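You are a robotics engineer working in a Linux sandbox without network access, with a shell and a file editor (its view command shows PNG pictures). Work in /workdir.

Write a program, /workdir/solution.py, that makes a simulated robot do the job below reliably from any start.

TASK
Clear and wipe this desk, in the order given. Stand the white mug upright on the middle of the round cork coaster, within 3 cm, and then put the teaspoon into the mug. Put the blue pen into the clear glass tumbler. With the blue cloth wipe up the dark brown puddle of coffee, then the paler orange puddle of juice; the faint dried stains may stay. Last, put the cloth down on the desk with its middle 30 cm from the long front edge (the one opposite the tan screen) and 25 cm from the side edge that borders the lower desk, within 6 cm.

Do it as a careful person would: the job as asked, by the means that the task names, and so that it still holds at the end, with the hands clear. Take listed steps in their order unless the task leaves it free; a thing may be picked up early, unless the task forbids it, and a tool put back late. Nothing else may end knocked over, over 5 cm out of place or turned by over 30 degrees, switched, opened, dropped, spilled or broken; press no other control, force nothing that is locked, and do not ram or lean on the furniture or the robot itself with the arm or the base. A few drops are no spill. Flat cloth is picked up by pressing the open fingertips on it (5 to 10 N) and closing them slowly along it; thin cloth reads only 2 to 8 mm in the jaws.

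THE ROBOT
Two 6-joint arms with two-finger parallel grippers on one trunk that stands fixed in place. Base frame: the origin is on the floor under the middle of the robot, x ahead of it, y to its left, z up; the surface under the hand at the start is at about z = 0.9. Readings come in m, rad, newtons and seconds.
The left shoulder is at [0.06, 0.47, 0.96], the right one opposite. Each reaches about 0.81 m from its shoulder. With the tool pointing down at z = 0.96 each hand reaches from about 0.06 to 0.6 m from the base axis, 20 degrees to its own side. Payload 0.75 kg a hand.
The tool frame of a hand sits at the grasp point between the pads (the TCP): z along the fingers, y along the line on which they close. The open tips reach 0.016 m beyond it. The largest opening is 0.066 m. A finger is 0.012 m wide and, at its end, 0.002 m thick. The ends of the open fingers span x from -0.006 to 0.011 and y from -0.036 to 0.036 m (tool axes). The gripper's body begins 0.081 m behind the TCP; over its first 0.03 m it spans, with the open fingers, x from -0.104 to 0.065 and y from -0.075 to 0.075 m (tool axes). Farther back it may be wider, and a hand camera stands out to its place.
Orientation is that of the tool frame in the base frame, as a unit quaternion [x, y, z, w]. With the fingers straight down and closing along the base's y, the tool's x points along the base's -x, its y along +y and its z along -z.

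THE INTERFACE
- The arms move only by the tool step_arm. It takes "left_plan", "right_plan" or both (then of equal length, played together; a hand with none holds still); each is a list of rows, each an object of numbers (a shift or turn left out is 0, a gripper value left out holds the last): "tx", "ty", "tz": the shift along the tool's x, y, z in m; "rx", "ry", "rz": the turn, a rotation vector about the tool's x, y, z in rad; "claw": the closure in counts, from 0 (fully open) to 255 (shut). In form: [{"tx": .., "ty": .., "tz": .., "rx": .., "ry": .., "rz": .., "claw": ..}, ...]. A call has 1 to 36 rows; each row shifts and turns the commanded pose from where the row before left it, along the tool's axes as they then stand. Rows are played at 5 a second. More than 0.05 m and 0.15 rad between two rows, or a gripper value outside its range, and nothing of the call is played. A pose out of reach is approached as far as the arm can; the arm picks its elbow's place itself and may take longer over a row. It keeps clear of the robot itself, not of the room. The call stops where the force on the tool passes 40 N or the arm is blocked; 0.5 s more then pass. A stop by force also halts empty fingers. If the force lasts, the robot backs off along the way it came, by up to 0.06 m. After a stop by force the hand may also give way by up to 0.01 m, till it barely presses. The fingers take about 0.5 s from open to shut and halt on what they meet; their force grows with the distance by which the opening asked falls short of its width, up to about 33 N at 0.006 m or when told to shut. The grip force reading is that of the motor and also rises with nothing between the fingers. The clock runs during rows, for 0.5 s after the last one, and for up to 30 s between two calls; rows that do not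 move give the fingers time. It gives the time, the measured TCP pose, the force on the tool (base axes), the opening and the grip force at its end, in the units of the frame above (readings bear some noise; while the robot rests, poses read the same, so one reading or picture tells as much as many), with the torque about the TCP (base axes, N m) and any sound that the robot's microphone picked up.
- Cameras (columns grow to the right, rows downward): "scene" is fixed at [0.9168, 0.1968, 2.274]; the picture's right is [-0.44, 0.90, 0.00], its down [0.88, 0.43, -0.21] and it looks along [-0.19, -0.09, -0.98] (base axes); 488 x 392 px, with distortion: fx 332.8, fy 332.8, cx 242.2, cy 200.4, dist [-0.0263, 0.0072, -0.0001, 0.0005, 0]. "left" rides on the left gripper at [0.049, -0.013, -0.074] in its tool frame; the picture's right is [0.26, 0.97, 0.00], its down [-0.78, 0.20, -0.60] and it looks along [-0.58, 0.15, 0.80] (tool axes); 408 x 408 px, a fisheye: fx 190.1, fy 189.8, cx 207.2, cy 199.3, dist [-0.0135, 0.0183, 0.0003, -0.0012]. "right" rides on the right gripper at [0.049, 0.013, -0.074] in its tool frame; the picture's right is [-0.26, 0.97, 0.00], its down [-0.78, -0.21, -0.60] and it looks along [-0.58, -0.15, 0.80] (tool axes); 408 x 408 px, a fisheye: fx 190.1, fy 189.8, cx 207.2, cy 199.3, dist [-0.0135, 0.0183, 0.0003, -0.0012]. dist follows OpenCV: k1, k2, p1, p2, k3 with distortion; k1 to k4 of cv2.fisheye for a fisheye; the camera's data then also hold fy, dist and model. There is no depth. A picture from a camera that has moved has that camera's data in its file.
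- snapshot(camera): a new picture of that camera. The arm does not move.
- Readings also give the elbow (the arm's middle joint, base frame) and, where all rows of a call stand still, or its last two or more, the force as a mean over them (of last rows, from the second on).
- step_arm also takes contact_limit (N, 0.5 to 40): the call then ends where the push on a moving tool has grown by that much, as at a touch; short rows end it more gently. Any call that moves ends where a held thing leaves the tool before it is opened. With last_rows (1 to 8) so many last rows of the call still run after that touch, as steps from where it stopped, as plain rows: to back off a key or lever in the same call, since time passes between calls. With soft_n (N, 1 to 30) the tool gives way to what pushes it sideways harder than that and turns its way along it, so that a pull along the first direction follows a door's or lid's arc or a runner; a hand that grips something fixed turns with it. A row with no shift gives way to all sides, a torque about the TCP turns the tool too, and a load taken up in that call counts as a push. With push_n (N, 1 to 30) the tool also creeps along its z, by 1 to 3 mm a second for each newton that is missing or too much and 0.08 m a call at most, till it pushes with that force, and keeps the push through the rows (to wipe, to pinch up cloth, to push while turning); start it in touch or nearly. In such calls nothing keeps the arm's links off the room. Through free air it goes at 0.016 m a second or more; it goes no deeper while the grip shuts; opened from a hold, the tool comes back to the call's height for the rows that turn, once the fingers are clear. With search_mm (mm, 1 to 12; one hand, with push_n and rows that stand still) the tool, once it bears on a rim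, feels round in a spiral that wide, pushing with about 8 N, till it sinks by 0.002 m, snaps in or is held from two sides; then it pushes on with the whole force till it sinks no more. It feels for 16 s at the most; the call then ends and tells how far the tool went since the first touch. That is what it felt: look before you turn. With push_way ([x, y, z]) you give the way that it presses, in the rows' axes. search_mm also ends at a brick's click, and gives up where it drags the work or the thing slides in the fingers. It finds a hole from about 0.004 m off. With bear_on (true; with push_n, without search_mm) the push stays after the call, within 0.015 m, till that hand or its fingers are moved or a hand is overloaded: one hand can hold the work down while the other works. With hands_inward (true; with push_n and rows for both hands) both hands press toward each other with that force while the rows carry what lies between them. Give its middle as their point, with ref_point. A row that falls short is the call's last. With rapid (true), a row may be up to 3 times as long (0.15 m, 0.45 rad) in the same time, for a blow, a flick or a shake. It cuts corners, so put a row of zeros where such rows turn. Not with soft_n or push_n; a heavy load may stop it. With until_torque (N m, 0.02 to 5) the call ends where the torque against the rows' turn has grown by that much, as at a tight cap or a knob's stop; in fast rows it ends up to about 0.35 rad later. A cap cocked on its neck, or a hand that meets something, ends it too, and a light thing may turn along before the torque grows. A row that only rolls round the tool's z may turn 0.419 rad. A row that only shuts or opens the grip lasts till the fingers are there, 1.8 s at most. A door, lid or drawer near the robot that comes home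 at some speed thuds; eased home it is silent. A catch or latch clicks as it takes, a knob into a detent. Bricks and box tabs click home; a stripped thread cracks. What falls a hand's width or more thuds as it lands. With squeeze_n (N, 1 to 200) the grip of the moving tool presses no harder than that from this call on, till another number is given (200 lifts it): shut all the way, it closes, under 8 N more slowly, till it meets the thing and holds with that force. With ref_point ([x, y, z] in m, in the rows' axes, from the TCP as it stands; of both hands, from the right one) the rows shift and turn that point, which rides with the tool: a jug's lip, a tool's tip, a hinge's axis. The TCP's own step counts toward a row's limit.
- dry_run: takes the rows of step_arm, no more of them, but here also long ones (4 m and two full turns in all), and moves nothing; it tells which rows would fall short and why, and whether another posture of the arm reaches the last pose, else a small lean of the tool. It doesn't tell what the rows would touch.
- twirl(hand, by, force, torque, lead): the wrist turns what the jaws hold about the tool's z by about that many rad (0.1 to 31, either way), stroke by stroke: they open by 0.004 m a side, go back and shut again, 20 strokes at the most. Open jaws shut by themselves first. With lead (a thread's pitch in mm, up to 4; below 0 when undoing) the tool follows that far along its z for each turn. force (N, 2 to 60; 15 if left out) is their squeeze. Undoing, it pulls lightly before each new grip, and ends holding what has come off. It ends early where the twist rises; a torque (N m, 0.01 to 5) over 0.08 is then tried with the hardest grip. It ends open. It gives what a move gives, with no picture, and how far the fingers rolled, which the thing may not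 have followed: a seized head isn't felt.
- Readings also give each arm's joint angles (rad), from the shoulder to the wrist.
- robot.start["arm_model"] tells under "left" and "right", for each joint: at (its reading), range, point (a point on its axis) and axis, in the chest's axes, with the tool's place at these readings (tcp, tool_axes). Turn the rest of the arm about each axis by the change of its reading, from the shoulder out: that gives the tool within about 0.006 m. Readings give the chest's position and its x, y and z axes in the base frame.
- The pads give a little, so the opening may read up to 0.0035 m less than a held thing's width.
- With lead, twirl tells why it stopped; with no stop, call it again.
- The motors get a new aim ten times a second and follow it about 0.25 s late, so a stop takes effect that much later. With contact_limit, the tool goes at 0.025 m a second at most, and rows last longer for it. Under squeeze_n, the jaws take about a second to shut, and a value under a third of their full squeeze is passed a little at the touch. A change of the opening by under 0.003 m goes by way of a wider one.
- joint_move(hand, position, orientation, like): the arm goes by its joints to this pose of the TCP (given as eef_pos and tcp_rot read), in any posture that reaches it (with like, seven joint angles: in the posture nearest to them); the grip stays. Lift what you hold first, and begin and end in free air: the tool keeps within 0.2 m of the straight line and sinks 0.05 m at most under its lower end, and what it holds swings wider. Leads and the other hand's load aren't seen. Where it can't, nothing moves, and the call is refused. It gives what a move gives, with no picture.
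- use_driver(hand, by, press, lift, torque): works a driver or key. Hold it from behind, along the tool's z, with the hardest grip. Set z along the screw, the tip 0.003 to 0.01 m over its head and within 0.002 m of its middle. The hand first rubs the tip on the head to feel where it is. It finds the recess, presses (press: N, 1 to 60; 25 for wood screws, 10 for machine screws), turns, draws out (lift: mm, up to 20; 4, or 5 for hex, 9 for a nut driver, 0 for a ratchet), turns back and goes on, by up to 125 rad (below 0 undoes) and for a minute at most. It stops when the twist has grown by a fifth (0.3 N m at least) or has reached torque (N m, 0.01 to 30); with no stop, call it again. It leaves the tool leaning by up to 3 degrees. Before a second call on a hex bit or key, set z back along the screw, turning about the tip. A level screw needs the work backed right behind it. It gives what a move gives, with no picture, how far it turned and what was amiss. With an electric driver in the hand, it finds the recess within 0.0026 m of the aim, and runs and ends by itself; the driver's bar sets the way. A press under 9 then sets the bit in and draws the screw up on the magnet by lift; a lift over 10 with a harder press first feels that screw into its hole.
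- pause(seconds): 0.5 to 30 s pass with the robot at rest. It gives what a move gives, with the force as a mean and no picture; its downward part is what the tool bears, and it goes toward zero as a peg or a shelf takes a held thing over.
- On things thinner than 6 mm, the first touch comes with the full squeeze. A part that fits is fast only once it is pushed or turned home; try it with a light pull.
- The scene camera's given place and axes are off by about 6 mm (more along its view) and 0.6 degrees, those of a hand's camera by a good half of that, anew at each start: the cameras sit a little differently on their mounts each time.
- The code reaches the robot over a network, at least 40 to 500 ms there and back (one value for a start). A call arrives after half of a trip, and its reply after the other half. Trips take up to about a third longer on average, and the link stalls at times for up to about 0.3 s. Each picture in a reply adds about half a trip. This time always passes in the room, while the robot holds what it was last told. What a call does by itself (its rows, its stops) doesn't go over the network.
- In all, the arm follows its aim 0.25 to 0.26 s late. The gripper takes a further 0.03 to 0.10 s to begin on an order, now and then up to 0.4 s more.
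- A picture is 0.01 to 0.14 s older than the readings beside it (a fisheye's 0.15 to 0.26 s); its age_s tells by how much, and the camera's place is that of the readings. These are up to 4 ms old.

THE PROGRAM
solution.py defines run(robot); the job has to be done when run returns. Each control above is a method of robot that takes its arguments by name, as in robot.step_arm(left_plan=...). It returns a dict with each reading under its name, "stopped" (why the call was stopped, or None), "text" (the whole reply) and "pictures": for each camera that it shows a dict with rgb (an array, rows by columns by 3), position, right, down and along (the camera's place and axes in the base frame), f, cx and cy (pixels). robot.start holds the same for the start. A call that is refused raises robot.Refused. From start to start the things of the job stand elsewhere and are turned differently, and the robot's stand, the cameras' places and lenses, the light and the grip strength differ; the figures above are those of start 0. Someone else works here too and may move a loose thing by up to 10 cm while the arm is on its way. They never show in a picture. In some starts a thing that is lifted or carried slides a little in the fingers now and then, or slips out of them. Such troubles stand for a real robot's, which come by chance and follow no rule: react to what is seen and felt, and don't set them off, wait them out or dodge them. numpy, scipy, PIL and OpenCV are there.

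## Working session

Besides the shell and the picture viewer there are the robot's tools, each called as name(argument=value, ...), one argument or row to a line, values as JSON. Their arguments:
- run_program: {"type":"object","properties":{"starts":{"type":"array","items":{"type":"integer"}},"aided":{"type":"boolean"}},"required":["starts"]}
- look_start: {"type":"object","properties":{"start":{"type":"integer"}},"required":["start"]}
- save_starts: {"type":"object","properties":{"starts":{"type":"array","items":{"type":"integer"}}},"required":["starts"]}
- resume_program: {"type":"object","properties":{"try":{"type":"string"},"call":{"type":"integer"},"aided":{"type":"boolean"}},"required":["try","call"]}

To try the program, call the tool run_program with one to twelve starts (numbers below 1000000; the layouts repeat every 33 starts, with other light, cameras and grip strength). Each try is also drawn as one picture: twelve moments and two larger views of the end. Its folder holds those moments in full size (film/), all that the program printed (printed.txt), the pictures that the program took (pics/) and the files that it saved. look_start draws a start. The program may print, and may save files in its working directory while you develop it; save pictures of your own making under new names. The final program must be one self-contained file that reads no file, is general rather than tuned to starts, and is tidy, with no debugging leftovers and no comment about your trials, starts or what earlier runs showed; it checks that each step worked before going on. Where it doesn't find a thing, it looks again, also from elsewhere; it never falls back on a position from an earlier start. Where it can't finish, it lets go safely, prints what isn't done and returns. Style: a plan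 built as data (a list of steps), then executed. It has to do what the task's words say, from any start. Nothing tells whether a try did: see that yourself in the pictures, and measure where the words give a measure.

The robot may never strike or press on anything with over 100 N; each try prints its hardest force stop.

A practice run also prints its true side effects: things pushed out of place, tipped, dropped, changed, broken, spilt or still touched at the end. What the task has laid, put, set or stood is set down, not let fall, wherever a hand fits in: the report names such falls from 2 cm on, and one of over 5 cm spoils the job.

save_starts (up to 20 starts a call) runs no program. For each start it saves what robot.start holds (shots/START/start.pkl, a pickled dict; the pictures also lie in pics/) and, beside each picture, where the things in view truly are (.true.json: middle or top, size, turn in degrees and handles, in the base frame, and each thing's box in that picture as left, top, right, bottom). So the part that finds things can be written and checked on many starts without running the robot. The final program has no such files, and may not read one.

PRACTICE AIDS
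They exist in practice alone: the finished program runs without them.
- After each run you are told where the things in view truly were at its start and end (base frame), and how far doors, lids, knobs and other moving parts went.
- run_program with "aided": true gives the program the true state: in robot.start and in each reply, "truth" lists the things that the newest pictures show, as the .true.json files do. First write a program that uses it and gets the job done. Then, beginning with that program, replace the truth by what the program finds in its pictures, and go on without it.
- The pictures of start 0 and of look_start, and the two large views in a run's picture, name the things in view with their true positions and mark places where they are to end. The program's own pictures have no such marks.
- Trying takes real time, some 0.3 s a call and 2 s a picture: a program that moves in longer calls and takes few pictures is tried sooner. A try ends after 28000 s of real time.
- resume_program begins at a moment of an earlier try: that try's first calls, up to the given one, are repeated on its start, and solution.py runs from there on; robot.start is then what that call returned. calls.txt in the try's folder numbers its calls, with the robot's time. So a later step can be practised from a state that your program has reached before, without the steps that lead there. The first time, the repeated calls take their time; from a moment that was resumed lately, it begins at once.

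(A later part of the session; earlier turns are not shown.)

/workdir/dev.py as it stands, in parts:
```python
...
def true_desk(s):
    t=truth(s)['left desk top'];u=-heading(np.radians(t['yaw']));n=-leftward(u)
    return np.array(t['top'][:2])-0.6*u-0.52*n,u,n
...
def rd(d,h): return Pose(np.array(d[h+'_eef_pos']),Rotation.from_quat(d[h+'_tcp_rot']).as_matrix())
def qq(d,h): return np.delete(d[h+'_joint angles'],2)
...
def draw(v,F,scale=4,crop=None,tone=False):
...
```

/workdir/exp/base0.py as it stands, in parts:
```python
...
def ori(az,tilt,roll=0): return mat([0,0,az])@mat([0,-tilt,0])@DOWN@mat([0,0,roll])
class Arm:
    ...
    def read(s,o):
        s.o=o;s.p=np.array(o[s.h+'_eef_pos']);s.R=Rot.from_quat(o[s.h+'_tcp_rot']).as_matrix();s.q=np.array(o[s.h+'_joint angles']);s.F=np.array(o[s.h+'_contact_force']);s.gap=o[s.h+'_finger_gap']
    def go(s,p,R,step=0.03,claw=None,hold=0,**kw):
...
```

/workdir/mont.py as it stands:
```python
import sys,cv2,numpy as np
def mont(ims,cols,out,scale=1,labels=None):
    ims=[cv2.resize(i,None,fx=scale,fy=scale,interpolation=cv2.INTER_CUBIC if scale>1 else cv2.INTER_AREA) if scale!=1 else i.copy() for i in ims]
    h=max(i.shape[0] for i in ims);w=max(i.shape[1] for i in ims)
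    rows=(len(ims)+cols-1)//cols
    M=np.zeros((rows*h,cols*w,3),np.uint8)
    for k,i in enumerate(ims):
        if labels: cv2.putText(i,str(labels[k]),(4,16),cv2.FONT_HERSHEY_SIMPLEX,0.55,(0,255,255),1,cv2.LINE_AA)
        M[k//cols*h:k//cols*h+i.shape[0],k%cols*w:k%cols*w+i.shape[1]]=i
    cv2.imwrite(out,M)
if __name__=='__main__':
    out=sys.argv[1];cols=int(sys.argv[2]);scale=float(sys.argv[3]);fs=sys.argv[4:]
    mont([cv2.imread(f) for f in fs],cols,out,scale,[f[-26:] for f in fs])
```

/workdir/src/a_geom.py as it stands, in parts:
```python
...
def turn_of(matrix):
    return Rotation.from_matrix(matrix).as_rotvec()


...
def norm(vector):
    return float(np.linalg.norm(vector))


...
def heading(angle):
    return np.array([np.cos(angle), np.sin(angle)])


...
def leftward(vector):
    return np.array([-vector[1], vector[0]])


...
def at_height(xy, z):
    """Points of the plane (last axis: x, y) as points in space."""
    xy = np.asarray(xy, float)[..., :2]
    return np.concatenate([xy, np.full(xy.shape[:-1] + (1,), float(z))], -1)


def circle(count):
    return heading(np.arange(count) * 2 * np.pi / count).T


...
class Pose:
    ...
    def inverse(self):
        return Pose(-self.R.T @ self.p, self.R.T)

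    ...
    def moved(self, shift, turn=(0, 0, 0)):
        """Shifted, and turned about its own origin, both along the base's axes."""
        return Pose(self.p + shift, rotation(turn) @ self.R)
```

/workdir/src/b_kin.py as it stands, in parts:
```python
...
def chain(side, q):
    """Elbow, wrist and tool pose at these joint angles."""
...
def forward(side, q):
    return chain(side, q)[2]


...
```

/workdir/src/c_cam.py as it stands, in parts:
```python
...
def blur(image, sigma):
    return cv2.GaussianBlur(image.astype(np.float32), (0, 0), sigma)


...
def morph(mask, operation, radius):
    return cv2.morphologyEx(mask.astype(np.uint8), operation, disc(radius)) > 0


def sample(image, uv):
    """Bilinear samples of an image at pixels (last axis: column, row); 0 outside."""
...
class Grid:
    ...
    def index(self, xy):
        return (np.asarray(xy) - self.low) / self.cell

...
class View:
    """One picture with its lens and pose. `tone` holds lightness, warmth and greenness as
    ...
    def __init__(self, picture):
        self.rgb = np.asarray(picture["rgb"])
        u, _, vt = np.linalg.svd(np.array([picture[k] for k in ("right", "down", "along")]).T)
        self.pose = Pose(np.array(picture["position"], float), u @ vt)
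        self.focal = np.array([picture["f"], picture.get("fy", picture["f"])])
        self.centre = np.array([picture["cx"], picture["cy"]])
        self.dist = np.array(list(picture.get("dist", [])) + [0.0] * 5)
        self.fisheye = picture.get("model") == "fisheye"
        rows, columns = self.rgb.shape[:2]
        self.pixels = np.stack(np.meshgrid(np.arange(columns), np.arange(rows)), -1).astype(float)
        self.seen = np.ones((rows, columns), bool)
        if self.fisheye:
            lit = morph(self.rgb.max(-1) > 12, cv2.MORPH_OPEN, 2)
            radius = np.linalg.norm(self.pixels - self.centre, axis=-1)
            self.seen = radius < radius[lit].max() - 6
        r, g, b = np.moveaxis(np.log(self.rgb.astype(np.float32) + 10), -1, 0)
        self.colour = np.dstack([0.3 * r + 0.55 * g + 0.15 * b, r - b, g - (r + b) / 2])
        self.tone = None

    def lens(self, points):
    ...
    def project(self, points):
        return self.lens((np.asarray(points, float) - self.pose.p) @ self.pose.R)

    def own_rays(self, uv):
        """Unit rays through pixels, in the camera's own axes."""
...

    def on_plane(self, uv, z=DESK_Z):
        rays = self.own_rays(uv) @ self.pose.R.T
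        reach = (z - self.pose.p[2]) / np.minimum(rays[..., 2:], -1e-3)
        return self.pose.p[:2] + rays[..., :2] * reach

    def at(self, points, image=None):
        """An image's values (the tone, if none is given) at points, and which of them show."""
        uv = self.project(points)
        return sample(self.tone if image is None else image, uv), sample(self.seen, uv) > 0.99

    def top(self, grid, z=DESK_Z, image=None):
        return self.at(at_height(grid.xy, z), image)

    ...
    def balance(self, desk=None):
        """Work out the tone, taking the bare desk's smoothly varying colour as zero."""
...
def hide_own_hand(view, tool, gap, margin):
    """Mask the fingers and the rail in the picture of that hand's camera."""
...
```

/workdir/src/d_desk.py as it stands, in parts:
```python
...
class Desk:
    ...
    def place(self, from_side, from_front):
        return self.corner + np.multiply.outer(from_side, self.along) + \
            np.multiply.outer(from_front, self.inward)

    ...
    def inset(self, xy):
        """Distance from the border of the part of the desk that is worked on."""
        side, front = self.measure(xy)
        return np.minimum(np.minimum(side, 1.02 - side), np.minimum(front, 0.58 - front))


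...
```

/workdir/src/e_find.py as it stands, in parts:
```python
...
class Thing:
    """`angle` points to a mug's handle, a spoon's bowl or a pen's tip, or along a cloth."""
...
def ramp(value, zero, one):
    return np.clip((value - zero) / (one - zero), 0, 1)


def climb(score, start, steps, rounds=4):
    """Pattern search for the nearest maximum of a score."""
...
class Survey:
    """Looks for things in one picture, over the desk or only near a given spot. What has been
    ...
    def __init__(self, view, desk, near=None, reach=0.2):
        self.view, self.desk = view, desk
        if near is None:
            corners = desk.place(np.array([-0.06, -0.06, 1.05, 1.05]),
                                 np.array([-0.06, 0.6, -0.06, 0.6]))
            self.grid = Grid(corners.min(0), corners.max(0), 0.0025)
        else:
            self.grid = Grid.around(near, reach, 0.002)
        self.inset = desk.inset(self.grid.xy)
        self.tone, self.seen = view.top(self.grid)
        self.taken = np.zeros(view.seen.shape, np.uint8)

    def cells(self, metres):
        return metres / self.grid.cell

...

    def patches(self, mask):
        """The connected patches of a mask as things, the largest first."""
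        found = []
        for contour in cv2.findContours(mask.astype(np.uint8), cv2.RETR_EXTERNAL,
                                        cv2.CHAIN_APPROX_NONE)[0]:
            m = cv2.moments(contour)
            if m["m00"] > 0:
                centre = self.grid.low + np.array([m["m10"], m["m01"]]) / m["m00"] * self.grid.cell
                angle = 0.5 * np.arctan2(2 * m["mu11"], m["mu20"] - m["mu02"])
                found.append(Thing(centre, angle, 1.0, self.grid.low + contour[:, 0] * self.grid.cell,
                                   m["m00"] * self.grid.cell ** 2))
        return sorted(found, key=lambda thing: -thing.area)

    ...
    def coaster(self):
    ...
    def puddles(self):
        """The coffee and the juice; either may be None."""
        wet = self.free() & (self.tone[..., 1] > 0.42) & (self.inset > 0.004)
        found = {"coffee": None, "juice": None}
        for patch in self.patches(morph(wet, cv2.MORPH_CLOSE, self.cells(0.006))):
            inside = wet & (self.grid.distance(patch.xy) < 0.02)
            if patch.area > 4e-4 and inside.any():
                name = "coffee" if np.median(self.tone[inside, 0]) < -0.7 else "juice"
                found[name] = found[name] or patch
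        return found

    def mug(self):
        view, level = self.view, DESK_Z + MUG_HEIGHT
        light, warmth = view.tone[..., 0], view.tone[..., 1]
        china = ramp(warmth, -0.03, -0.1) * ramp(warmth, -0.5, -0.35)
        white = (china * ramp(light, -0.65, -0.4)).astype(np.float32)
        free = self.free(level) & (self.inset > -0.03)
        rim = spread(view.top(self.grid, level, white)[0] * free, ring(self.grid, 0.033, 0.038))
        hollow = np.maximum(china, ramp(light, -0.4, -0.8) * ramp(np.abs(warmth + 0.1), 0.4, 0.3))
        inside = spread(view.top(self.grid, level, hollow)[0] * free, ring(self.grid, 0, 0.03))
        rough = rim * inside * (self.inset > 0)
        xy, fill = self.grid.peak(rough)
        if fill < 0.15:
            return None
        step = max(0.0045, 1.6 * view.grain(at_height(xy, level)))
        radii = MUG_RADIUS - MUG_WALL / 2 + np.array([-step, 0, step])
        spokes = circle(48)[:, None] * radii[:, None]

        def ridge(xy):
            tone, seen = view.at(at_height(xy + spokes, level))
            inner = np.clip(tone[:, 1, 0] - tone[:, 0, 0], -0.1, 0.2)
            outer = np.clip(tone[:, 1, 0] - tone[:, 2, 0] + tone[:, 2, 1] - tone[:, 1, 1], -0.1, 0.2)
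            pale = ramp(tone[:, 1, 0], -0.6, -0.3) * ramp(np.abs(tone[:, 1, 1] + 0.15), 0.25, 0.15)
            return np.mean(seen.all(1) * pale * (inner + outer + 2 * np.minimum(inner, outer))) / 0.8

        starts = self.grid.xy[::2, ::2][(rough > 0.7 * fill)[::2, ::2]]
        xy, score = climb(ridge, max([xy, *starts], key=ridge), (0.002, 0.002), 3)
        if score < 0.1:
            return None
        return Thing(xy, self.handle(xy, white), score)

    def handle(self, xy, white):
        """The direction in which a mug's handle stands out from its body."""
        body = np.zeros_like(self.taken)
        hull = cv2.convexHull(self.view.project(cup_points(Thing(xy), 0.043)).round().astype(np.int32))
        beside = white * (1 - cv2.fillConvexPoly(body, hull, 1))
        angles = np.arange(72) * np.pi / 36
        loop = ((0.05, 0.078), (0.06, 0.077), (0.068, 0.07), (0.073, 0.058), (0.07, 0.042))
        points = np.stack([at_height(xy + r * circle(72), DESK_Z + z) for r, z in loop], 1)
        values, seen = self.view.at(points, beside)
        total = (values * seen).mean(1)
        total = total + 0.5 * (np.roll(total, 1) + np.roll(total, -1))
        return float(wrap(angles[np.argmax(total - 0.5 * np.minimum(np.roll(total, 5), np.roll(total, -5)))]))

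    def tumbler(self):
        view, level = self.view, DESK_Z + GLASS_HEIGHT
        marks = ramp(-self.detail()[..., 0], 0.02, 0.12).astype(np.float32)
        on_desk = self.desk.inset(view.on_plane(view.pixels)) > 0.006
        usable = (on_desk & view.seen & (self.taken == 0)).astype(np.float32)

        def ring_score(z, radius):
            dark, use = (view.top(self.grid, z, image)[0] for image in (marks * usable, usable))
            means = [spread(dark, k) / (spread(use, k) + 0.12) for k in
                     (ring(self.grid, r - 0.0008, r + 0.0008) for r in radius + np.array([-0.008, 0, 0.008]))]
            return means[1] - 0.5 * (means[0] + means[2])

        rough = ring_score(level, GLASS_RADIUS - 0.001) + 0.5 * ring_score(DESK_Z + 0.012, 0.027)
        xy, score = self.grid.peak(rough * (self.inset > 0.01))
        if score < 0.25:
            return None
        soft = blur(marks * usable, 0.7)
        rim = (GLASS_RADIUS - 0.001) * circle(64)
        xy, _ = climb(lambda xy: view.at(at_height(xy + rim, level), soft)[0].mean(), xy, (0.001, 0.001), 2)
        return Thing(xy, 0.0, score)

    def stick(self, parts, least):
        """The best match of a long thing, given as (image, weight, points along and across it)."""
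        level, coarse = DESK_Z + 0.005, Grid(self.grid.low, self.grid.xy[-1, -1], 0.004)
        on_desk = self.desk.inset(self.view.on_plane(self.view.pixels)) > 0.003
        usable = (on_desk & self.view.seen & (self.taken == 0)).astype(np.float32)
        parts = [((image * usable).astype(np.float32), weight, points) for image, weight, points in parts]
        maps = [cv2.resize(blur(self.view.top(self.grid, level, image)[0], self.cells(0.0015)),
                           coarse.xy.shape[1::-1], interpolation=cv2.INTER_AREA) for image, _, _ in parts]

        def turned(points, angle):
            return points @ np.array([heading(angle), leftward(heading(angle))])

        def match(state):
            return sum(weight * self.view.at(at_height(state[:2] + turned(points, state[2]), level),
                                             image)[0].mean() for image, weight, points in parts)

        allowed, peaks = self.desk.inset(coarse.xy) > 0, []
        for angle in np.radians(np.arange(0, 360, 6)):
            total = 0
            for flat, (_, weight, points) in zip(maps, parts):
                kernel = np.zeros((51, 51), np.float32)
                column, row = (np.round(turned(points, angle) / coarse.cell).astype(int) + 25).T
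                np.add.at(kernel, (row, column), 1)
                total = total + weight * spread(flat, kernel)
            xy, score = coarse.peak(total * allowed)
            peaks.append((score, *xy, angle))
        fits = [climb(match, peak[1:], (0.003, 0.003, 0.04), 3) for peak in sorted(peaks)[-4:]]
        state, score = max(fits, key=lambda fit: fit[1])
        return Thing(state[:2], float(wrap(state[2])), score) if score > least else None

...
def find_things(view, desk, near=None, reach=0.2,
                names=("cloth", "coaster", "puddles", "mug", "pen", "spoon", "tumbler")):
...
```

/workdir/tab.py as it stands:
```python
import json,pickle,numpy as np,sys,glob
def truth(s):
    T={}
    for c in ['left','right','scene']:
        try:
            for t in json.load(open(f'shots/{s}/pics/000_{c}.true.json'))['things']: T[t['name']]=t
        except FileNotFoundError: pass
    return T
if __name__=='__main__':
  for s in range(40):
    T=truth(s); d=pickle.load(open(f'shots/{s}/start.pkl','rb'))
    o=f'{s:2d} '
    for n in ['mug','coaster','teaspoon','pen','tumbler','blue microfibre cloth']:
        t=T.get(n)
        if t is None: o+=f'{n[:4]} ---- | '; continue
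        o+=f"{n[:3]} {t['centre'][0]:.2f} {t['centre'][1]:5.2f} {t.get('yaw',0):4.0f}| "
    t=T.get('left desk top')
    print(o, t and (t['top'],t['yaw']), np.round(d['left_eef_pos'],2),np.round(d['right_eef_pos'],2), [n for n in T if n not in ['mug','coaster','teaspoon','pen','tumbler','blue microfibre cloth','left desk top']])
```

View /workdir/v/a.png

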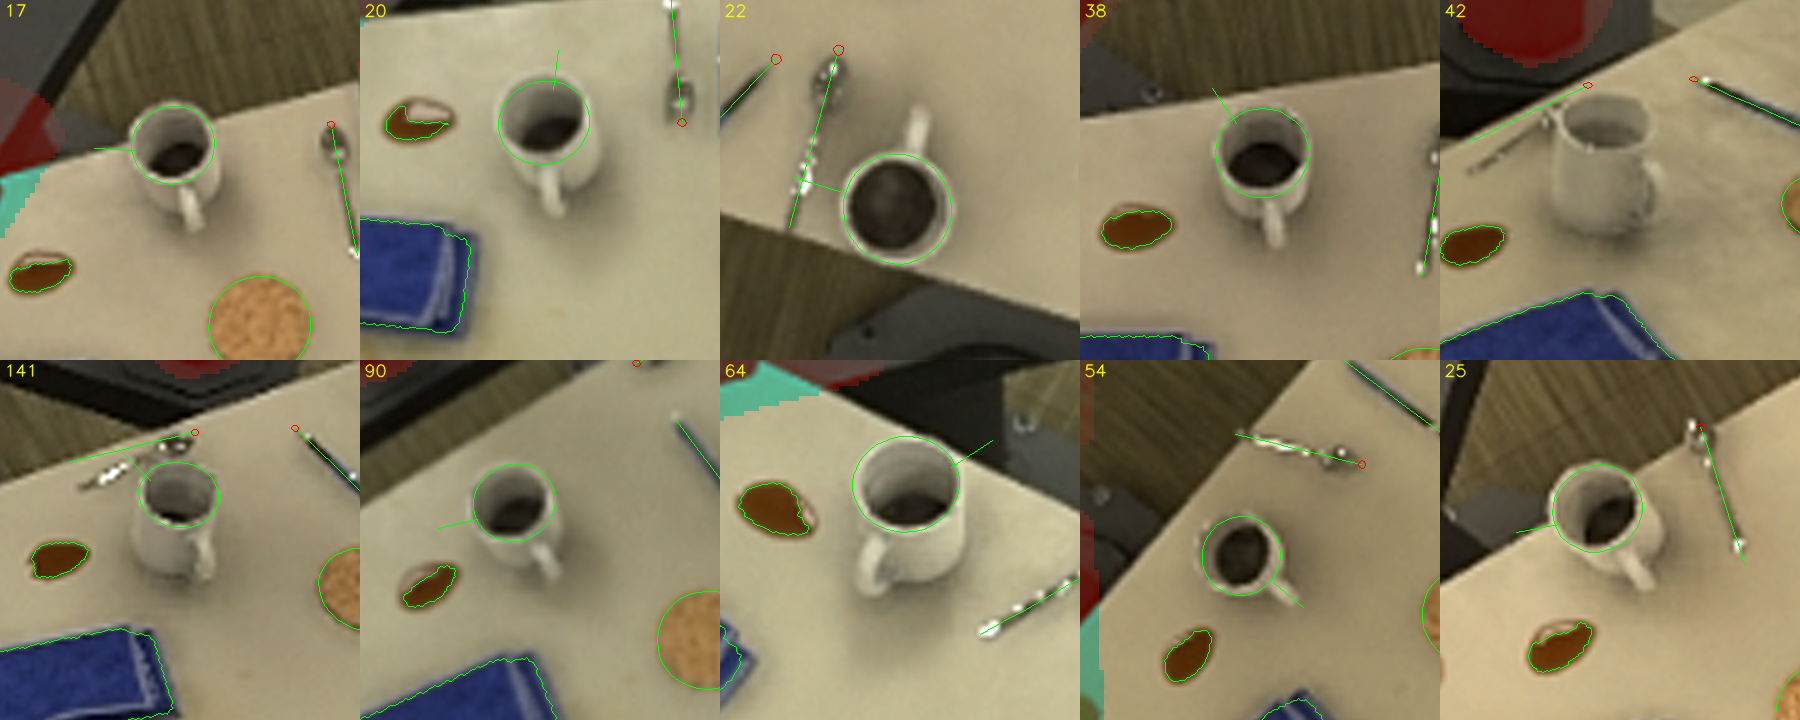

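```bash
cd /workdir; python - <<'E'
s=open('/workdir/src/e_find.py').read()
s=s.replace('''        self.taken = np.zeros(view.seen.shape, np.uint8)
''','''        self.taken = np.zeros(view.seen.shape, np.uint8)
        self.on_desk = morph(desk.inset(view.on_plane(view.pixels)) > 0.002, cv2.MORPH_ERODE, 2)
''')
s=s.replace('''        on_desk = self.desk.inset(view.on_plane(view.pixels)) > 0.006
        usable = (on_desk & view.seen & (self.taken == 0)).astype(np.float32)
''','''        usable = self.usable()
''')
a=s.index("        level, coarse = DESK_Z + 0.005");b=s.index("        fits = [climb(match")
s=s[:a]+'''        level, usable = DESK_Z + 0.005, self.usable()
        parts = [((image * usable).astype(np.float32), weight, points) for image, weight, points in parts]
        maps = [blur(self.view.top(self.grid, level, image)[0], self.cells(0.0015)) for image, _, _ in parts]

        def turned(points, angle):
            return points @ np.array([heading(angle), leftward(heading(angle))])

        def match(state):
            return sum(weight * self.view.at(at_height(state[:2] + turned(points, state[2]), level),
                                             image)[0].mean() for image, weight, points in parts)

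        marked = (blur(maps[0], self.cells(0.008)) * (self.inset > 0))[::2, ::2]
        centres = self.grid.xy[::2, ::2].reshape(-1, 2)[np.argsort(marked, axis=None)[-700:]]
        peaks = []
        for angle in np.radians(np.arange(0, 360, 5)):
            total = sum(weight * sample(flat, self.grid.index(centres[:, None] + turned(points, angle))).mean(1)
                        for flat, (_, weight, points) in zip(maps, parts))
            peaks.append((total.max(), *centres[total.argmax()], angle))
'''+s[b:]
s=s.replace('''    def patches(self''','''    def usable(self):
        """Pixels that show a part of the desk that is not blotted out."""
        return (self.on_desk & self.view.seen & (self.taken == 0)).astype(np.float32)

    def patches(self''')
s=s.replace('''        beside = white * (1 - cv2.fillConvexPoly(body, hull, 1))
''','''        glazed = ramp(np.abs(self.view.tone[..., 1] + 0.12), 0.14, 0.1) * ramp(self.view.tone[..., 0], 0.4, 0.25)
        beside = morph(white * glazed > 0.4, cv2.MORPH_OPEN, 1) * self.on_desk * (1 - cv2.fillConvexPoly(body, hull, 1))
''')
s=s.replace("china = ramp(warmth, -0.03, -0.1) * ramp","china = ramp(warmth, -0.02, -0.08) * ramp")
s=s.replace("        if fill < 0.15:\n            return None\n        step","        if fill < 0.08:\n            return None\n        step")
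s=s.replace('''                found[name] = found[name] or patch
''','''                found[name] = found[name] or patch
''')
open('/workdir/src/e_find.py','w').write(s)
s=open('/workdir/src/c_cam.py').read()
s=s.replace('''        self.tone = None
''','''        self.tone = self.rays = None
''')
s=s.replace('''    def on_plane(self, uv, z=DESK_Z):
        rays = self.own_rays(uv) @ self.pose.R.T
''','''    def on_plane(self, uv=None, z=DESK_Z):
        """Where pixels (all of them, if none are given) look at a level plane."""
        if uv is None and self.rays is None:
            self.rays = self.own_rays(self.pixels)
        rays = (self.rays if uv is None else self.own_rays(uv)) @ self.pose.R.T
''')
open('/workdir/src/c_cam.py','w').write(s)
E
sed -i 's/view.on_plane(view.pixels)/view.on_plane()/' src/e_find.py; python exp/evalscene.py
cat > exp/reg0.py <<'E'
def probes_of(desk,things):
    G=[]
    def add(kind,xy,nrm,z,sig,n_eff): G.append((kind,at_height(xy,z),at_height(nrm,0),sig,n_eff))
    for s0 in np.arange(0.02,1.0,0.2):
        add('desk',desk.place(np.arange(s0,s0+0.2,0.02),0.0),np.tile(-desk.inward,(11,1))[:len(np.arange(s0,s0+0.2,0.02))],DESK_Z,0.002,1)
    d=np.arange(0.02,0.3,0.02);add('desk',desk.place(0.0,d),np.tile(-desk.along,(len(d),1)),DESK_Z,0.002,1.5)
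    if 'coaster' in things: add('warm',things['coaster'].xy+0.05*circle(24),circle(24),DESK_Z+0.004,0.002,4)
    for k in('coffee','juice'):
        if k in things:
            t=things[k];c=circle(16);i=(t.outline@c.T).argmax(0);add('warm',t.outline[i],c,DESK_Z,0.003,3)
    if 'pen' in things:
        t=things['pen'];u=heading(t.angle);n=leftward(u)
        for sg in(1,-1): add('pen',t.xy+np.linspace(-0.055,0.045,6)[:,None]*u+sg*0.005*n,np.tile(sg*n,(6,1)),DESK_Z+0.005,0.002,1)
    return G
def feats(v):
    L,W,Gr=np.moveaxis(v.tone,-1,0)
    return dict(desk=(ramp(L,-0.7,-0.1)*ramp(np.abs(W),0.2,0.05)).astype(np.float32),warm=ramp(W,0.15,0.4).astype(np.float32),pen=(ramp(L,-0.2,-0.7)*ramp(W,0.1,-0.1)).astype(np.float32))
def register(v,tool,desk,things,sp=0.012,sr=0.07):
    G=probes_of(desk,things);f=feats(v);mount=tool.inverse()@v.pose
    X=np.vstack([g[1] for g in G]);N=np.vstack([g[2] for g in G]);kind=np.concatenate([[g[0]]*len(g[1]) for g in G]);sig=np.concatenate([[g[3]*np.sqrt(len(g[1])/g[4])]*len(g[1]) for g in G])
    def setp(x): v.pose=tool.moved(x[:3],x[3:])@mount
    fb={k:blur(f[k],2.5) for k in f}
    def coarse(x):
        setp(x);tot=0
        for k in('desk','warm'):
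            m=kind==k;a,s=v.at(np.stack([X[m]-0.012*N[m],X[m]+0.012*N[m]]),fb[k]);tot+=((a[0]-a[1])*s.all(0)).sum()*(1 if k=='warm' else 0.6)
        return tot-0.5*((x[3:]/sr)**2).sum()
    r=np.radians(np.arange(-8,8.1,2))
    x=max((np.array([0,0,0,a,b,c]) for a in r for b in r for c in (-.05,0,.05)),key=coarse)
    for reach in(0.025,0.015,0.008,0.006):
        setp(x);t=np.linspace(-reach,reach,25)
        P=X[:,None]+t[:,None]*N[:,None];val=np.zeros(P.shape[:2]);ok=np.zeros(len(X),bool)
        for k in f:
            m=kind==k
            if m.any(): a,s=v.at(P[m],f[k]);val[m]=a;ok[m]=s.all(1)
        dv=-np.gradient(cv2.GaussianBlur(val,(9,1),1.5),axis=1);j=dv.argmax(1)
        w=np.maximum(dv-0.5*dv.max(1,keepdims=True),0)*(np.abs(np.arange(25)-j[:,None])<6)
        off=(w@t)/(w.sum(1)+1e-9);drop=np.array([val[i,:j[i]+1].max()-val[i,j[i]:].min() for i in range(len(X))])
        ok&=(drop>0.4)&(j>0)&(j<24)
        uv=v.project(X+off[:,None]*N)[ok];Xo,No=X[ok],N[ok]
        g=0.0005/np.maximum(np.linalg.norm(v.project(Xo+0.0005*No)-v.project(Xo),axis=1),1e-3)
        so=sig[ok]*np.sqrt(1+(g/0.003)**2)
        def res(x):
            setp(x);return ((v.on_plane(uv,Xo[:,2:])-Xo[:,:2])*No[:,:2]).sum(1)
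        Pi=np.diag(1/np.r_[[sp]*3,[sr]*3]**2)
        for it in range(3):
            r0=res(x);J=np.stack([(res(x+np.eye(6)[i]*1e-4)-r0)/1e-4 for i in range(6)],1)
            W=1/so**2/(1+(r0/(reach/3+g))**2)**2
            H=J.T@(W[:,None]*J)+Pi;x=x-np.linalg.solve(H,J.T@(W*r0)+Pi@x)
    r0=res(x)
    return x,np.linalg.inv(H),ok.sum(),np.median(np.abs(r0)) if ok.any() else 0
E
cat > exp/t.py <<'E'
exec(open('dev.py').read());exec(open('exp/reg0.py').read())
OUT={}
for s in [0,1,27]:
    L=pickle.load(open(f'runs/004_start{s}/log.pkl','rb'));c,u,n=true_desk(s);T=truth(s);d=Desk(c,u)
    v=View(L[0]['pictures']['scene']).balance();off=Survey(v,d).coaster().xy-T['coaster']['centre'][:2]
    F=find_things(v,Desk(c+off,u))
    th={'coaster':Thing(np.array(T['coaster']['centre'][:2])),'pen':Thing(np.array(T['pen']['centre'][:2]),np.radians(T['pen']['yaw']))}
    for k,xy in(('coffee',(0.19,0.11)),('juice',(0.06,0.06))): th[k]=Thing(d.place(*xy),outline=F[k].outline-F[k].xy+d.place(*xy))
    ims=[];OUT[s]=[]
    for e in L[1:]:
        h=e['h'];w=View(e['s']['pictures'][h]);tool=rd(e['o'],h);hide_own_hand(w,tool,0.066,8);w.balance(d)
        x,C,k,r=register(w,tool,d,th);sd=np.sqrt(np.diag(C))
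        OUT[s].append(dict(h=h,q=qq(e['o'],h),cq=e['cq'],tool=tool,x=x,C=C,k=k,r=r))
        if s==0: print(h,qq(e['o'],h).round(1),(x[:3]*1e3).round(),np.degrees(x[3:]).round(1),'tool',np.degrees(tool.R.T@x[3:]).round(1),'sd',(sd[:3].max()*1e3).round(),np.degrees(sd[3:].max()).round(1),k,round(r*1e3,1))
        ims.append(draw(w,th,1))
    if s==0: mont(ims[::3],5,'v/a.png',0.9)
pickle.dump([[{**o,'tool':(o['tool'].p,o['tool'].R)} for o in OUT[s]] for s in OUT],open('exp/reg.pkl','wb'))
E
python exp/t.py
```

```text
4 pen [16.  3.] 0 0.57
10 pen [10.  2.] -1 0.57
11 spoon [-13.  -2.] 0 0.81
17 mug [3. 2.] 45 0.79
20 mug [ 6. -3.] 165 0.21
22 pen [10.  1.] 0 0.63
25 spoon [-17.   2.] 0 0.53
37 pen [12.  1.] 0 0.65
42 mug missing
42 spoon [-20.  -1.] 4 0.55
43 pen [13. -1.] 0 0.67
44 spoon [-9.  2.] 2 0.8
46 pen [10. -1.] 1 0.55
50 mug [3. 0.] 45 0.7
53 pen [ 8. -1.] 1 0.55
54 mug [11.  1.] 0 0.46
56 pen [12. -1.] 1 0.75
90 mug [2. 4.] -95 0.32
124 spoon [-13.  -1.] 0 0.58
1.1142317414283753
mug 79 med [ 0.93  0.36 -0.    0.59] std [ 2.6   2.29 22.88  0.14] minscore [0.21 0.28 0.32 0.32]
pen 80 med [ 2.49  0.96 -0.01  0.59] std [3.88 1.6  0.57 0.11] minscore [0.33 0.36 0.39 0.39]
spoon 80 med [ 0.28 -0.4  -0.01  0.79] std [4.54 1.72 1.31 0.09] minscore [0.49 0.53 0.55 0.58]
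tumbler 80 med [-0.24 -0.14  0.    0.78] std [2.05 2.18 0.   0.1 ] minscore [0.45 0.47 0.52 0.55]
cloth 80 med [-1.95  0.34  0.    1.  ] std [14.6   8.73  0.    0.  ] minscore [1. 1. 1. 1.]
coffee 80 med [189.27 109.3   16.45   0.  ] std [4.21 2.31 2.84 0.  ] minscore [0. 0. 0. 0.]
juice 56 med [60.13 59.36 15.3   0.  ] std [3.89 3.7  3.4  0.  ] minscore [0. 0. 0. 0.]
right [ 1.   0.7  0.4 -0.2  1.7  0.4] [-6. -0.  1.] [ 1.7  2.3 -3.1] tool [-1.3  1.3  3.8] sd 8.0 2.0 39 0.2
right [ 0.7 -0.4  1.9 -0.   0.7 -0.1] [-5. -5. -1.] [ 3.8  3.8 -3. ] tool [-1.2  0.3  6. ] sd 8.0 1.1 38 0.8
right [ 0.4 -0.2  1.8  0.2  0.8 -0.1] [-5. -3.  2.] [ 4.8  3.3 -3.6] tool [-1.3  0.1  6.7] sd 9.0 1.4 35 0.6
right [ 0.9 -0.2  1.8  0.2  0.8 -0.6] [-2. -7. -0.] [ 2.6  4.5 -3.6] tool [-1.2 -0.7  6.2] sd 6.0 1.1 49 0.5
right [ 0.5  0.1  1.4  0.   1.  -0. ] [-5. -2.  2.] [ 4.1  3.1 -3.4] tool [-1.9  0.4  5.9] sd 8.0 1.3 39 0.7
right [ 1.1  0.2  1.2 -0.4  1.1  0.7] [-2. -3. -4.] [ 2.7  3.8 -3.6] tool [-0.7  1.6  5.6] sd 7.0 1.4 49 0.5
right [ 0.5 -0.2  1.6  0.2  1.4 -0.4] [-9. -2.  6.] [ 2.9  2.4 -3.4] tool [-2.1 -0.9  4.6] sd 6.0 1.0 54 0.9
right [ 0.4 -0.1  1.5  0.1  1.5 -0.3] [-7. -2.  6.] [ 2.9  2.  -3.5] tool [-2.5 -0.7  4.2] sd 7.0 1.5 55 1.0
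right [ 1.   0.3  1.  -0.2  1.5  0.8] [-6.  1. -1.] [ 2.1  2.6 -3.4] tool [-1.   1.6  4.3] sd 6.0 1.1 58 0.6
right [0.5 0.4 1.  0.2 1.  0.9] [-5. -0.  8.] [ 4.   2.7 -2.9] tool [-1.1  0.8  5.5] sd 9.0 2.2 33 0.5
right [ 0.5  0.4  1.  -0.1  1.5  1.5] [2. 3. 6.] [ 2. -0. -0.] tool [-1.   1.6  0.7] sd 8.0 3.3 28 0.5
right [0.9 0.2 1.2 0.1 1.4 1.4] [-2.  2.  6.] [ 1.5  3.4 -4. ] tool [0.2 2.  5. ] sd 4.0 0.8 90 0.5
right [ 0.5  0.5  0.8 -0.2  1.2 -1.4] [0. 0. 0.] [0. 0. 0.] tool [0. 0. 0.] sd 12.0 4.0 0 0.0
right [ 0.4  0.3  1.1  0.1  1.4 -1.8] [-1. -8.  5.] [ 3.4  2.  -3.7] tool [ 0.3 -2.2  4.9] sd 8.0 1.4 40 0.6
right [ 0.8 -0.3  1.8 -0.2  1.1 -1.3] [-4. -3.  4.] [ 1.7  2.8 -4.1] tool [-1.6 -0.6  5. ] sd 6.0 1.6 51 0.9
right [ 0.8  0.3  1.1 -0.2  0.9  2.7] [-1.  0.  7.] [ 2.8  2.7 -3.3] tool [ 0.5 -0.3  5.1] sd 7.0 1.4 59 0.3
right [0.7 0.4 1.  0.2 1.6 2. ] [-0.  4.  7.] [ 1.7  2.2 -3.8] tool [0.6 1.7 4.4] sd 8.0 1.7 51 0.4
right [ 0.9  0.5  0.8 -0.1  1.4  2.7] [4. 1. 5.] [ 1.7  2.9 -3.4] tool [1.8 0.  4.5] sd 4.0 0.8 78 0.6
right [ 1.1  0.5  0.8  0.   1.3 -2.5] [-2. -0. -2.] [-0.8  1.5 -3.1] tool [-1.4 -0.6  3.2] sd 11.0 2.6 22 0.7
right [ 1.  -0.5  2.  -0.6  1.  -1.7] [-3. -8. -1.] [ 3.1  2.8 -3.8] tool [-1.1 -1.2  5.4] sd 6.0 1.0 59 0.8
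right [ 0.9  0.3  1.1 -0.   1.7 -2.2] [-2. -1.  4.] [ 0.9  0.8 -4.3] tool [ 0.5 -0.6  4.4] sd 8.0 1.6 47 0.7
right [ 0.8 -0.5  2.2 -0.1  0.7  0.2] [-7. -4. -1.] [ 3.5  3.6 -3.2] tool [-0.9  0.6  5.9] sd 6.0 0.9 45 1.1
left [ 0.9  0.4  1.1 -0.4  0.9  0.4] [-4.  2.  3.] [-1.6  0.1  0.1] tool [ 0.9 -0.7 -1.2] sd 8.0 2.0 35 0.8
left [ 0.6  0.4  1.1  0.6  1.  -0.6] [-2.  4.  4.] [-1.   0.   1.4] tool [-0.5 -1.2 -1.2] sd 8.0 1.4 35 0.7
left [ 0.9  0.4  1.   0.   1.3 -0.1] [2. 3. 8.] [-1.2  0.5  0.4] tool [ 0.8 -0.8 -0.9] sd 4.0 0.9 91 1.0
left [ 0.8  0.2  1.3  0.3  1.  -0.3] [2. 4. 7.] [-1.1  0.6  0.8] tool [ 0.4 -0.8 -1.2] sd 5.0 0.9 88 1.3
left [ 1.   0.7  0.4  0.   1.6 -0. ] [-3.  3.  9.] [-1.3  0.2  0.9] tool [ 0.3 -1.  -1.1] sd 4.0 0.8 90 0.7
left [ 0.9  0.3  1.1 -0.   1.5 -0.2] [ 2. -2.  1.] [-1.  -1.1  0.5] tool [-0.6 -1.3 -0.4] sd 7.0 1.4 73 0.9
left [ 1.   0.3  1.2  0.1  1.1 -0.3] [-0.  4.  8.] [-1.3  0.4  0.8] tool [ 0.2 -1.1 -1.1] sd 5.0 0.8 99 1.0
left [ 0.9  0.3  1.2  0.6  0.9 -0.7] [0. 5. 8.] [-0.7  0.4  1.5] tool [-0.7 -0.7 -1.3] sd 6.0 1.1 67 0.5
left [ 0.8  0.3  1.2 -0.5  0.9  0.4] [-5.  1.  3.] [-1.9  0.3  0.4] tool [ 0.8 -0.5 -1.7] sd 7.0 1.7 41 0.6
left [ 0.8  0.1  1.3  0.1  1.4 -1.9] [ 9. -0.  6.] [-1.9  0.1  0.4] tool [-1.7 -0.7 -0.7] sd 7.0 1.2 79 1.4
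left [ 0.7  0.4  0.9 -0.1  1.5 -1. ] [-0. -0.  2.] [-2.  -0.8  0.8] tool [-1.2 -1.5 -1.3] sd 8.0 1.9 52 0.6
left [ 1.   0.1  1.5 -0.5  1.1 -0.8] [ 6. -3.  4.] [-1.9  0.3 -0.1] tool [-0.2 -1.6 -1.1] sd 8.0 1.1 58 1.6
left [ 0.7  0.5  0.8 -0.1  1.2  1.8] [-5.  2.  8.] [-2.3  0.6  0.5] tool [ 0.6  1.5 -1.9] sd 8.0 2.0 46 0.4
left [1.1 0.3 1.2 0.2 0.9 1.2] [-5.  1. 10.] [-1.1  0.7  1.2] tool [ 0.8 -0.1 -1.5] sd 5.0 0.9 76 1.0
left [0.6 0.6 0.7 0.  1.1 1.5] [-4.  3.  7.] [-2.2  1.   0.8] tool [ 0.7  1.  -2.2] sd 8.0 2.1 46 0.3
left [ 1.   0.4  0.9 -0.1  1.4 -2.4] [-3. -1.  8.] [-1.7 -0.8  0.7] tool [-1.1  1.4 -0.8] sd 6.0 1.2 50 0.3
left [0.6 0.1 1.4 0.5 1.2 2.6] [1. 3. 7.] [-2.   0.1  1. ] tool [-0.3  2.  -1.1] sd 7.0 1.1 80 0.9
left [ 0.9  0.3  1.1  0.   1.6 -2.9] [ 4. -1.  8.] [-2.1  0.1  0.8] tool [-1.6  1.1 -1. ] sd 8.0 1.6 67 0.5
left [1.  0.6 0.8 0.4 1.2 2.2] [-1.  0.  6.] [-1.4  1.7  1.1] tool [-0.1  1.5 -1.9] sd 8.0 1.7 64 0.5
left [ 0.7  0.6  0.8 -0.3  1.2  2.7] [-3. -0.  7.] [-2.5  0.5  0.7] tool [-0.8  1.3 -2.2] sd 8.0 2.3 38 0.2
left [ 1.   0.6  0.6 -0.1  1.1  2.8] [-1.  1.  7.] [-1.8  1.5  0.5] tool [-0.8  1.  -2. ] sd 7.0 1.5 52 0.7
left [ 1.   0.1  1.4 -0.1  0.9  0.2] [ 3. -0.  7.] [-1.1  0.9  0.4] tool [ 0.8 -0.2 -1.3] sd 5.0 0.9 74 1.4
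```

```bash
cd /workdir; cat > exp/t.py <<'E'
exec(open('dev.py').read())
A=pickle.load(open('exp/reg.pkl','rb'));Pi=np.diag(1/np.r_[[0.012]*3,[0.07]*3]**2)
def jac(h,q):
    T=forward(h,q);return np.stack([np.r_[(forward(h,q+e*1e-5).p-T.p),turn_of(forward(h,q+e*1e-5).R@T.R.T)]/1e-5 for e in np.eye(6)],1)
def tau(h,q):
    def U(q):
        e,w,T=chain(h,q);return 9.8*(0.8*(e[2]+.96)/2+0.9*(e[2]+w[2])/2+0.9*(w[2]+0.08*T.R[2,2]-0.01*T.R[2,0]))
    return np.array([(U(q+e*1e-5)-U(q))/1e-5 for e in np.eye(6)])
for name in ['joint','joint+mount','joint+mount+grav']:
  print(name)
  for L in A:
    for h in('right','left'):
        D=[o for o in L if o['h']==h and o['k']>25]
        def B(o):
            J=jac(h,o['q']);M=[J];R=o['tool'][1]
            if 'mount' in name: M.append(np.block([[R,np.zeros((3,3))],[np.zeros((3,3)),R]]))
            if 'grav' in name: M.append((J*-tau(h,o['q']))[:,[1,2,4]])
            return np.hstack(M)
        sd=np.r_[[0.05]*6,[0.004]*3+[0.006]*3 if 'mount' in name else [],[0.02]*3 if 'grav' in name else []]
        H=np.diag(1/sd**2);b=0
        for o in D:
            Ci=np.linalg.inv(o['C']);H=H+B(o).T@(Ci-Pi)@B(o);b=b+B(o).T@Ci@o['x']
        th=np.linalg.solve(H,b)
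        chi=[];rs=[]
        for o in D:
            Ci=np.linalg.inv(o['C']);Hd=Ci-Pi;g=Ci@o['x']-Hd@B(o)@th
            P2=np.diag(1/np.r_[[0.005]*3,[0.02]*3]**2);r=np.linalg.solve(Hd+P2,g);rs.append(r);chi.append(r@g)
        rs=np.array(rs)
        print(h,len(D),np.degrees(th[:6]).round(1),(th[6:9]*1e3).round(1),np.degrees(th[9:]).round(1),'chi',np.round(np.median(chi),1),'res',(rs.std(0)[:3]*1e3).round(1),np.degrees(rs.std(0)[3:]).round(2),'tcp',(np.mean([(B(o)@th)[:3] for o in D],0)*1e3).round())
E
python exp/t.py
```

```text
joint
right 20 [-1.  -0.9  0.9  2.7  0.1  3.8] [] [] chi 9.4 res [1.9 2.  1.6] [0.27 0.35 0.22] tcp [-3. -3.  1.]
left 22 [-0.  -1.1  0.9  0.5 -1.   1. ] [] [] chi 14.9 res [2.9 1.6 1.5] [0.36 0.34 0.18] tcp [-2.  0.  7.]
right 19 [ 0.4 -0.5  0.2 -1.  -0.  -0.4] [] [] chi 5.3 res [1.1 0.9 1.2] [0.21 0.25 0.17] tcp [-2. -1.  3.]
left 22 [-0.4  1.4 -1.7  0.9  1.3 -1.9] [] [] chi 4.5 res [1.7 0.7 1.3] [0.23 0.2  0.26] tcp [ 3. -1. -4.]
right 19 [-0.7 -0.3 -0.4  2.5 -0.3  2.2] [] [] chi 6.0 res [0.9 0.8 0.8] [0.31 0.24 0.3 ] tcp [-1.  2.  6.]
left 22 [ 0.2  0.7 -1.1 -0.2 -0.  -0.4] [] [] chi 8.3 res [2.  1.1 1.4] [0.37 0.24 0.19] tcp [ 1. -4.  0.]
joint+mount
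right 20 [-1.3 -0.5  0.3  2.8  0.3  3.5] [ 4.5  3.4 -3.2] [-0.1 -0.   0. ] chi 0.8 res [0.5 0.5 0.5] [0.16 0.14 0.14] tcp [-4. -4.  3.]
left 22 [-0.   0.4 -0.8  0.6 -0.5  0.9] [ 2.4  1.  -9.5] [-0.1  0.2 -0. ] chi 1.2 res [1.7 1.  0.9] [0.12 0.14 0.2 ] tcp [-2.  0.  9.]
right 19 [ 0.4 -0.2 -0.  -1.1 -0.1 -0.4] [ 1.3  2.6 -3.8] [-0.2  0.  -0. ] chi 0.5 res [0.6 0.6 0.6] [0.13 0.1  0.15] tcp [-3. -1.  5.]
left 22 [-0.4  0.8 -1.   0.9  1.1 -1.9] [0.1 0.4 3.5] [-0.3 -0.   0. ] chi 2.2 res [1.6 0.8 1.2] [0.18 0.17 0.24] tcp [ 3. -1. -5.]
right 19 [-0.6  0.2 -0.6  2.5 -0.3  2.3] [-0.5 -0.8 -2.6] [ 0.3 -0.3  0. ] chi 1.4 res [0.6 0.8 0.6] [0.15 0.14 0.21] tcp [-0.  3.  5.]
left 22 [ 0.3  0.8 -1.3 -0.2  0.  -0.6] [ 1.6  0.8 -1.4] [-0.1  0.4  0. ] chi 0.8 res [1.7 1.  1. ] [0.15 0.1  0.23] tcp [ 1. -4.  2.]
joint+mount+grav
right 20 [-1.2 -0.5  0.1  2.7  0.3  3.5] [ 4.4  3.4 -2.4] [-0.1 -0.1  0.  -0.   0.   0.4] chi 0.7 res [0.5 0.5 0.5] [0.16 0.13 0.15] tcp [-3. -4.  3.]
left 22 [-0.   0.8 -2.   0.6 -0.2  0.9] [  2.6   1.  -10.2] [-0.1  0.2 -0.  -0.   0.2 -0.5] chi 1.1 res [1.6 1.  0.9] [0.11 0.13 0.21] tcp [-1.  0.  9.]
right 19 [ 0.4 -0.4 -0.9 -1.1 -0.1 -0.4] [ 1.1  2.7 -2.9] [-0.1  0.  -0.   0.   0.2  0.1] chi 0.4 res [0.6 0.6 0.6] [0.12 0.09 0.15] tcp [-3. -1.  4.]
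left 22 [-0.4  2.  -2.9  0.9  1.6 -1.9] [0.4 0.4 2.1] [-0.3 -0.1  0.  -0.1  0.3 -0.3] chi 1.9 res [1.4 0.8 1. ] [0.17 0.15 0.28] tcp [ 3. -2. -5.]
right 19 [-0.7 -1.2  1.9  2.6 -1.1  2.2] [-0.7 -0.9 -2. ] [ 0.3 -0.2  0.   0.1 -0.3  0.2] chi 0.5 res [0.5 0.7 0.5] [0.12 0.12 0.17] tcp [-2.  1.  5.]
left 22 [ 0.2  1.6 -2.3 -0.2  0.4 -0.6] [ 1.9  0.9 -2.6] [-0.1  0.3  0.  -0.   0.1 -0.4] chi 0.8 res [1.6 0.9 0.9] [0.14 0.09 0.24] tcp [ 1. -4.  2.]
```

```bash
cd /workdir; cat > exp/t.py <<'E'
exec(open('dev.py').read())
A=pickle.load(open('exp/reg.pkl','rb'))
def tau(h,q):
    def U(q):
        e,w,T=chain(h,q);return 9.8*(0.8*(e[2]+.96)/2+0.9*(e[2]+w[2])/2+0.9*(w[2]+0.08*T.R[2,2]-0.01*T.R[2,0]))
    return np.array([(U(q+e*1e-5)-U(q))/1e-5 for e in np.eye(6)])
R=[]
for L in A:
    for a,b in zip(L,L[1:]):
        if a['h']==b['h']: R.append((b['cq']-a['cq'],b['q']-b['cq'],tau(b['h'],b['q']),b['h']=='left'))
D,E,T,H=map(np.array,zip(*R))
for j in range(6):
    for sg in(1,-1):
        o=f'j{j} dir{sg:+d} '
        for h in(0,1):
            m=(D[:,j]*sg>0.08)&(H==h);o+=f'| n={m.sum()} lag {E[m,j].mean():.4f}+-{E[m,j].std():.4f} '
        m=D[:,j]*sg>0.08
        if j: c=np.polyfit(T[m,j],E[m,j],1);o+=f' vs tau {c} res {np.std(E[m,j]-np.polyval(c,T[m,j])):.4f} tau {T[m,j].min():.1f} {T[m,j].max():.1f}'
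        print(o)
E
python exp/t.py
cat exp/base0.py > solution.py; cat >> solution.py <<'E'
def run(robot):
    import builtins
    A=Arm(robot,'right');f=open('log.txt','w')
    global print
    def print(*a): builtins.print(*a,file=f,flush=True)
    az=0.2
    A.go([0.5,-0.38,1.1],ori(az,0),claw=255)
    A.go([0.5,-0.38,0.95],ori(az,0))
    for z in [0.94,0.93,0.92,0.915,0.91,0.905,0.90,0.89,0.88,0.87,0.88,0.89,0.90,0.91,0.92,0.93,0.94,0.95,0.96]:
        o=A.go([0.5,-0.38,z],ori(az,0),hold=2)
    print('contact_limit')
    A.go([0.5,-0.38,1.0],ori(az,0)); A.go([0.5,-0.38,0.97],ori(az,0))
    o=A.go([0.5,-0.38,0.87],ori(az,0),step=0.005,contact_limit=4);print(o['text'])
    A.cp=A.p.copy();A.cR=A.R.copy()
    A.go(A.cp,A.cR,hold=2)
    print('push')
    o=A.go(A.cp,A.cR,hold=10,push_n=6);print(o['text'])
    A.go(A.cp,A.cR,hold=2)
    o=A.go(A.cp+[0,0.05,0],A.cR,step=0.005,push_n=6);print(o['text'])
    A.go(A.cp,A.cR,hold=2)
    A.go(A.cp+[0,0,0.05],A.cR,hold=2)
    A.go(A.cp+[0,0,0.05],A.cR,hold=2)
E
```

```text
j0 dir+1 | n=21 lag -0.0001+-0.0022 | n=24 lag 0.0009+-0.0019 
j0 dir-1 | n=30 lag 0.0014+-0.0034 | n=24 lag 0.0044+-0.0021 
j1 dir+1 | n=30 lag -0.0059+-0.0066 | n=21 lag -0.0008+-0.0071  vs tau [-0.0031 -0.027 ] res 0.0059 tau -9.1 -4.7
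j1 dir-1 | n=21 lag 0.0196+-0.0089 | n=27 lag 0.0357+-0.0049  vs tau [-0.0055 -0.0034] res 0.0028 tau -8.0 -2.3
j2 dir+1 | n=21 lag -0.0081+-0.0058 | n=27 lag -0.0021+-0.0043  vs tau [0.0023 0.0054] res 0.0058 tau -4.6 -4.0
j2 dir-1 | n=30 lag 0.0044+-0.0091 | n=24 lag 0.0105+-0.0122  vs tau [-0.0114 -0.0407] res 0.0108 tau -4.5 -3.9
j3 dir+1 | n=27 lag 0.0005+-0.0065 | n=30 lag -0.0137+-0.0044  vs tau [-0.0159 -0.0054] res 0.0087 tau -0.2 0.3
j3 dir-1 | n=30 lag 0.0037+-0.0044 | n=27 lag -0.0061+-0.0045  vs tau [-0.0036 -0.0013] res 0.0066 tau -0.3 0.1
j4 dir+1 | n=21 lag 0.0005+-0.0054 | n=24 lag 0.0001+-0.0069  vs tau [-0.0104 -0.0026] res 0.0060 tau -0.5 -0.0
j4 dir-1 | n=30 lag 0.0089+-0.0051 | n=27 lag 0.0059+-0.0033  vs tau [-0.0075  0.0044] res 0.0045 tau -0.6 -0.2
j5 dir+1 | n=30 lag -0.0035+-0.0044 | n=33 lag -0.0028+-0.0045  vs tau [ 0.0242 -0.0029] res 0.0044 tau -0.1 0.1
j5 dir-1 | n=27 lag 0.0026+-0.0033 | n=27 lag 0.0056+-0.0038  vs tau [-0.0455  0.0042] res 0.0037 tau -0.1 0.1
```

run_program(
  starts=[0],
  aided=true,
)

```text
start 0: the program ran to its end; ended at 52 s after 31 calls; force stops 1, the hardest at 50 N; side effects: none; picture: runs/007_start0/film.png
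truly, at the start (base frame, m): mug middle [0.38, -0.101, 0.947], turned -45.0 degrees; coaster middle [0.61, -0.099, 0.903], turned -141.0 degrees; teaspoon middle [0.443, 0.03, 0.907], turned -83.0 degrees; pen middle [0.57, 0.092, 0.905], turned -45.0 degrees; tumbler middle [0.616, 0.161, 0.946], turned -164.0 degrees; blue microfibre cloth middle [0.372, -0.322, 0.909], its own corners [[0.486, -0.306, 0.903], [0.461, -0.317, 0.925], [0.458, -0.321, 0.928], [0.485, -0.307, 0.901]], 14% lying open; left desk top top [0.891, -0.184, 0.9], turned -135.0 degrees
truly, at the end (base frame, m): mug middle [0.38, -0.101, 0.947], turned -45.0 degrees; coaster middle [0.61, -0.099, 0.903], turned -141.0 degrees; teaspoon middle [0.443, 0.03, 0.907], turned -83.0 degrees; pen middle [0.57, 0.092, 0.905], turned -45.0 degrees; tumbler middle [0.616, 0.161, 0.946], turned -164.0 degrees; blue microfibre cloth middle [0.372, -0.322, 0.909], its own corners [[0.486, -0.306, 0.903], [0.461, -0.317, 0.925], [0.458, -0.321, 0.928], [0.485, -0.307, 0.901]], 14% lying open; left desk top top [0.891, -0.184, 0.9], turned -135.0 degrees
```

```bash
cd /workdir; grep -v "^left\|^chest\|^right_[etmgjf]\|^t:\|joints allow" runs/005_start0/log.txt | sed 's/ gap.*None \[\]//; s/wall=[0-9.]* //' | cut -c1-220
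```

```text
grep: runs/005_start0/log.txt: No such file or directory
```

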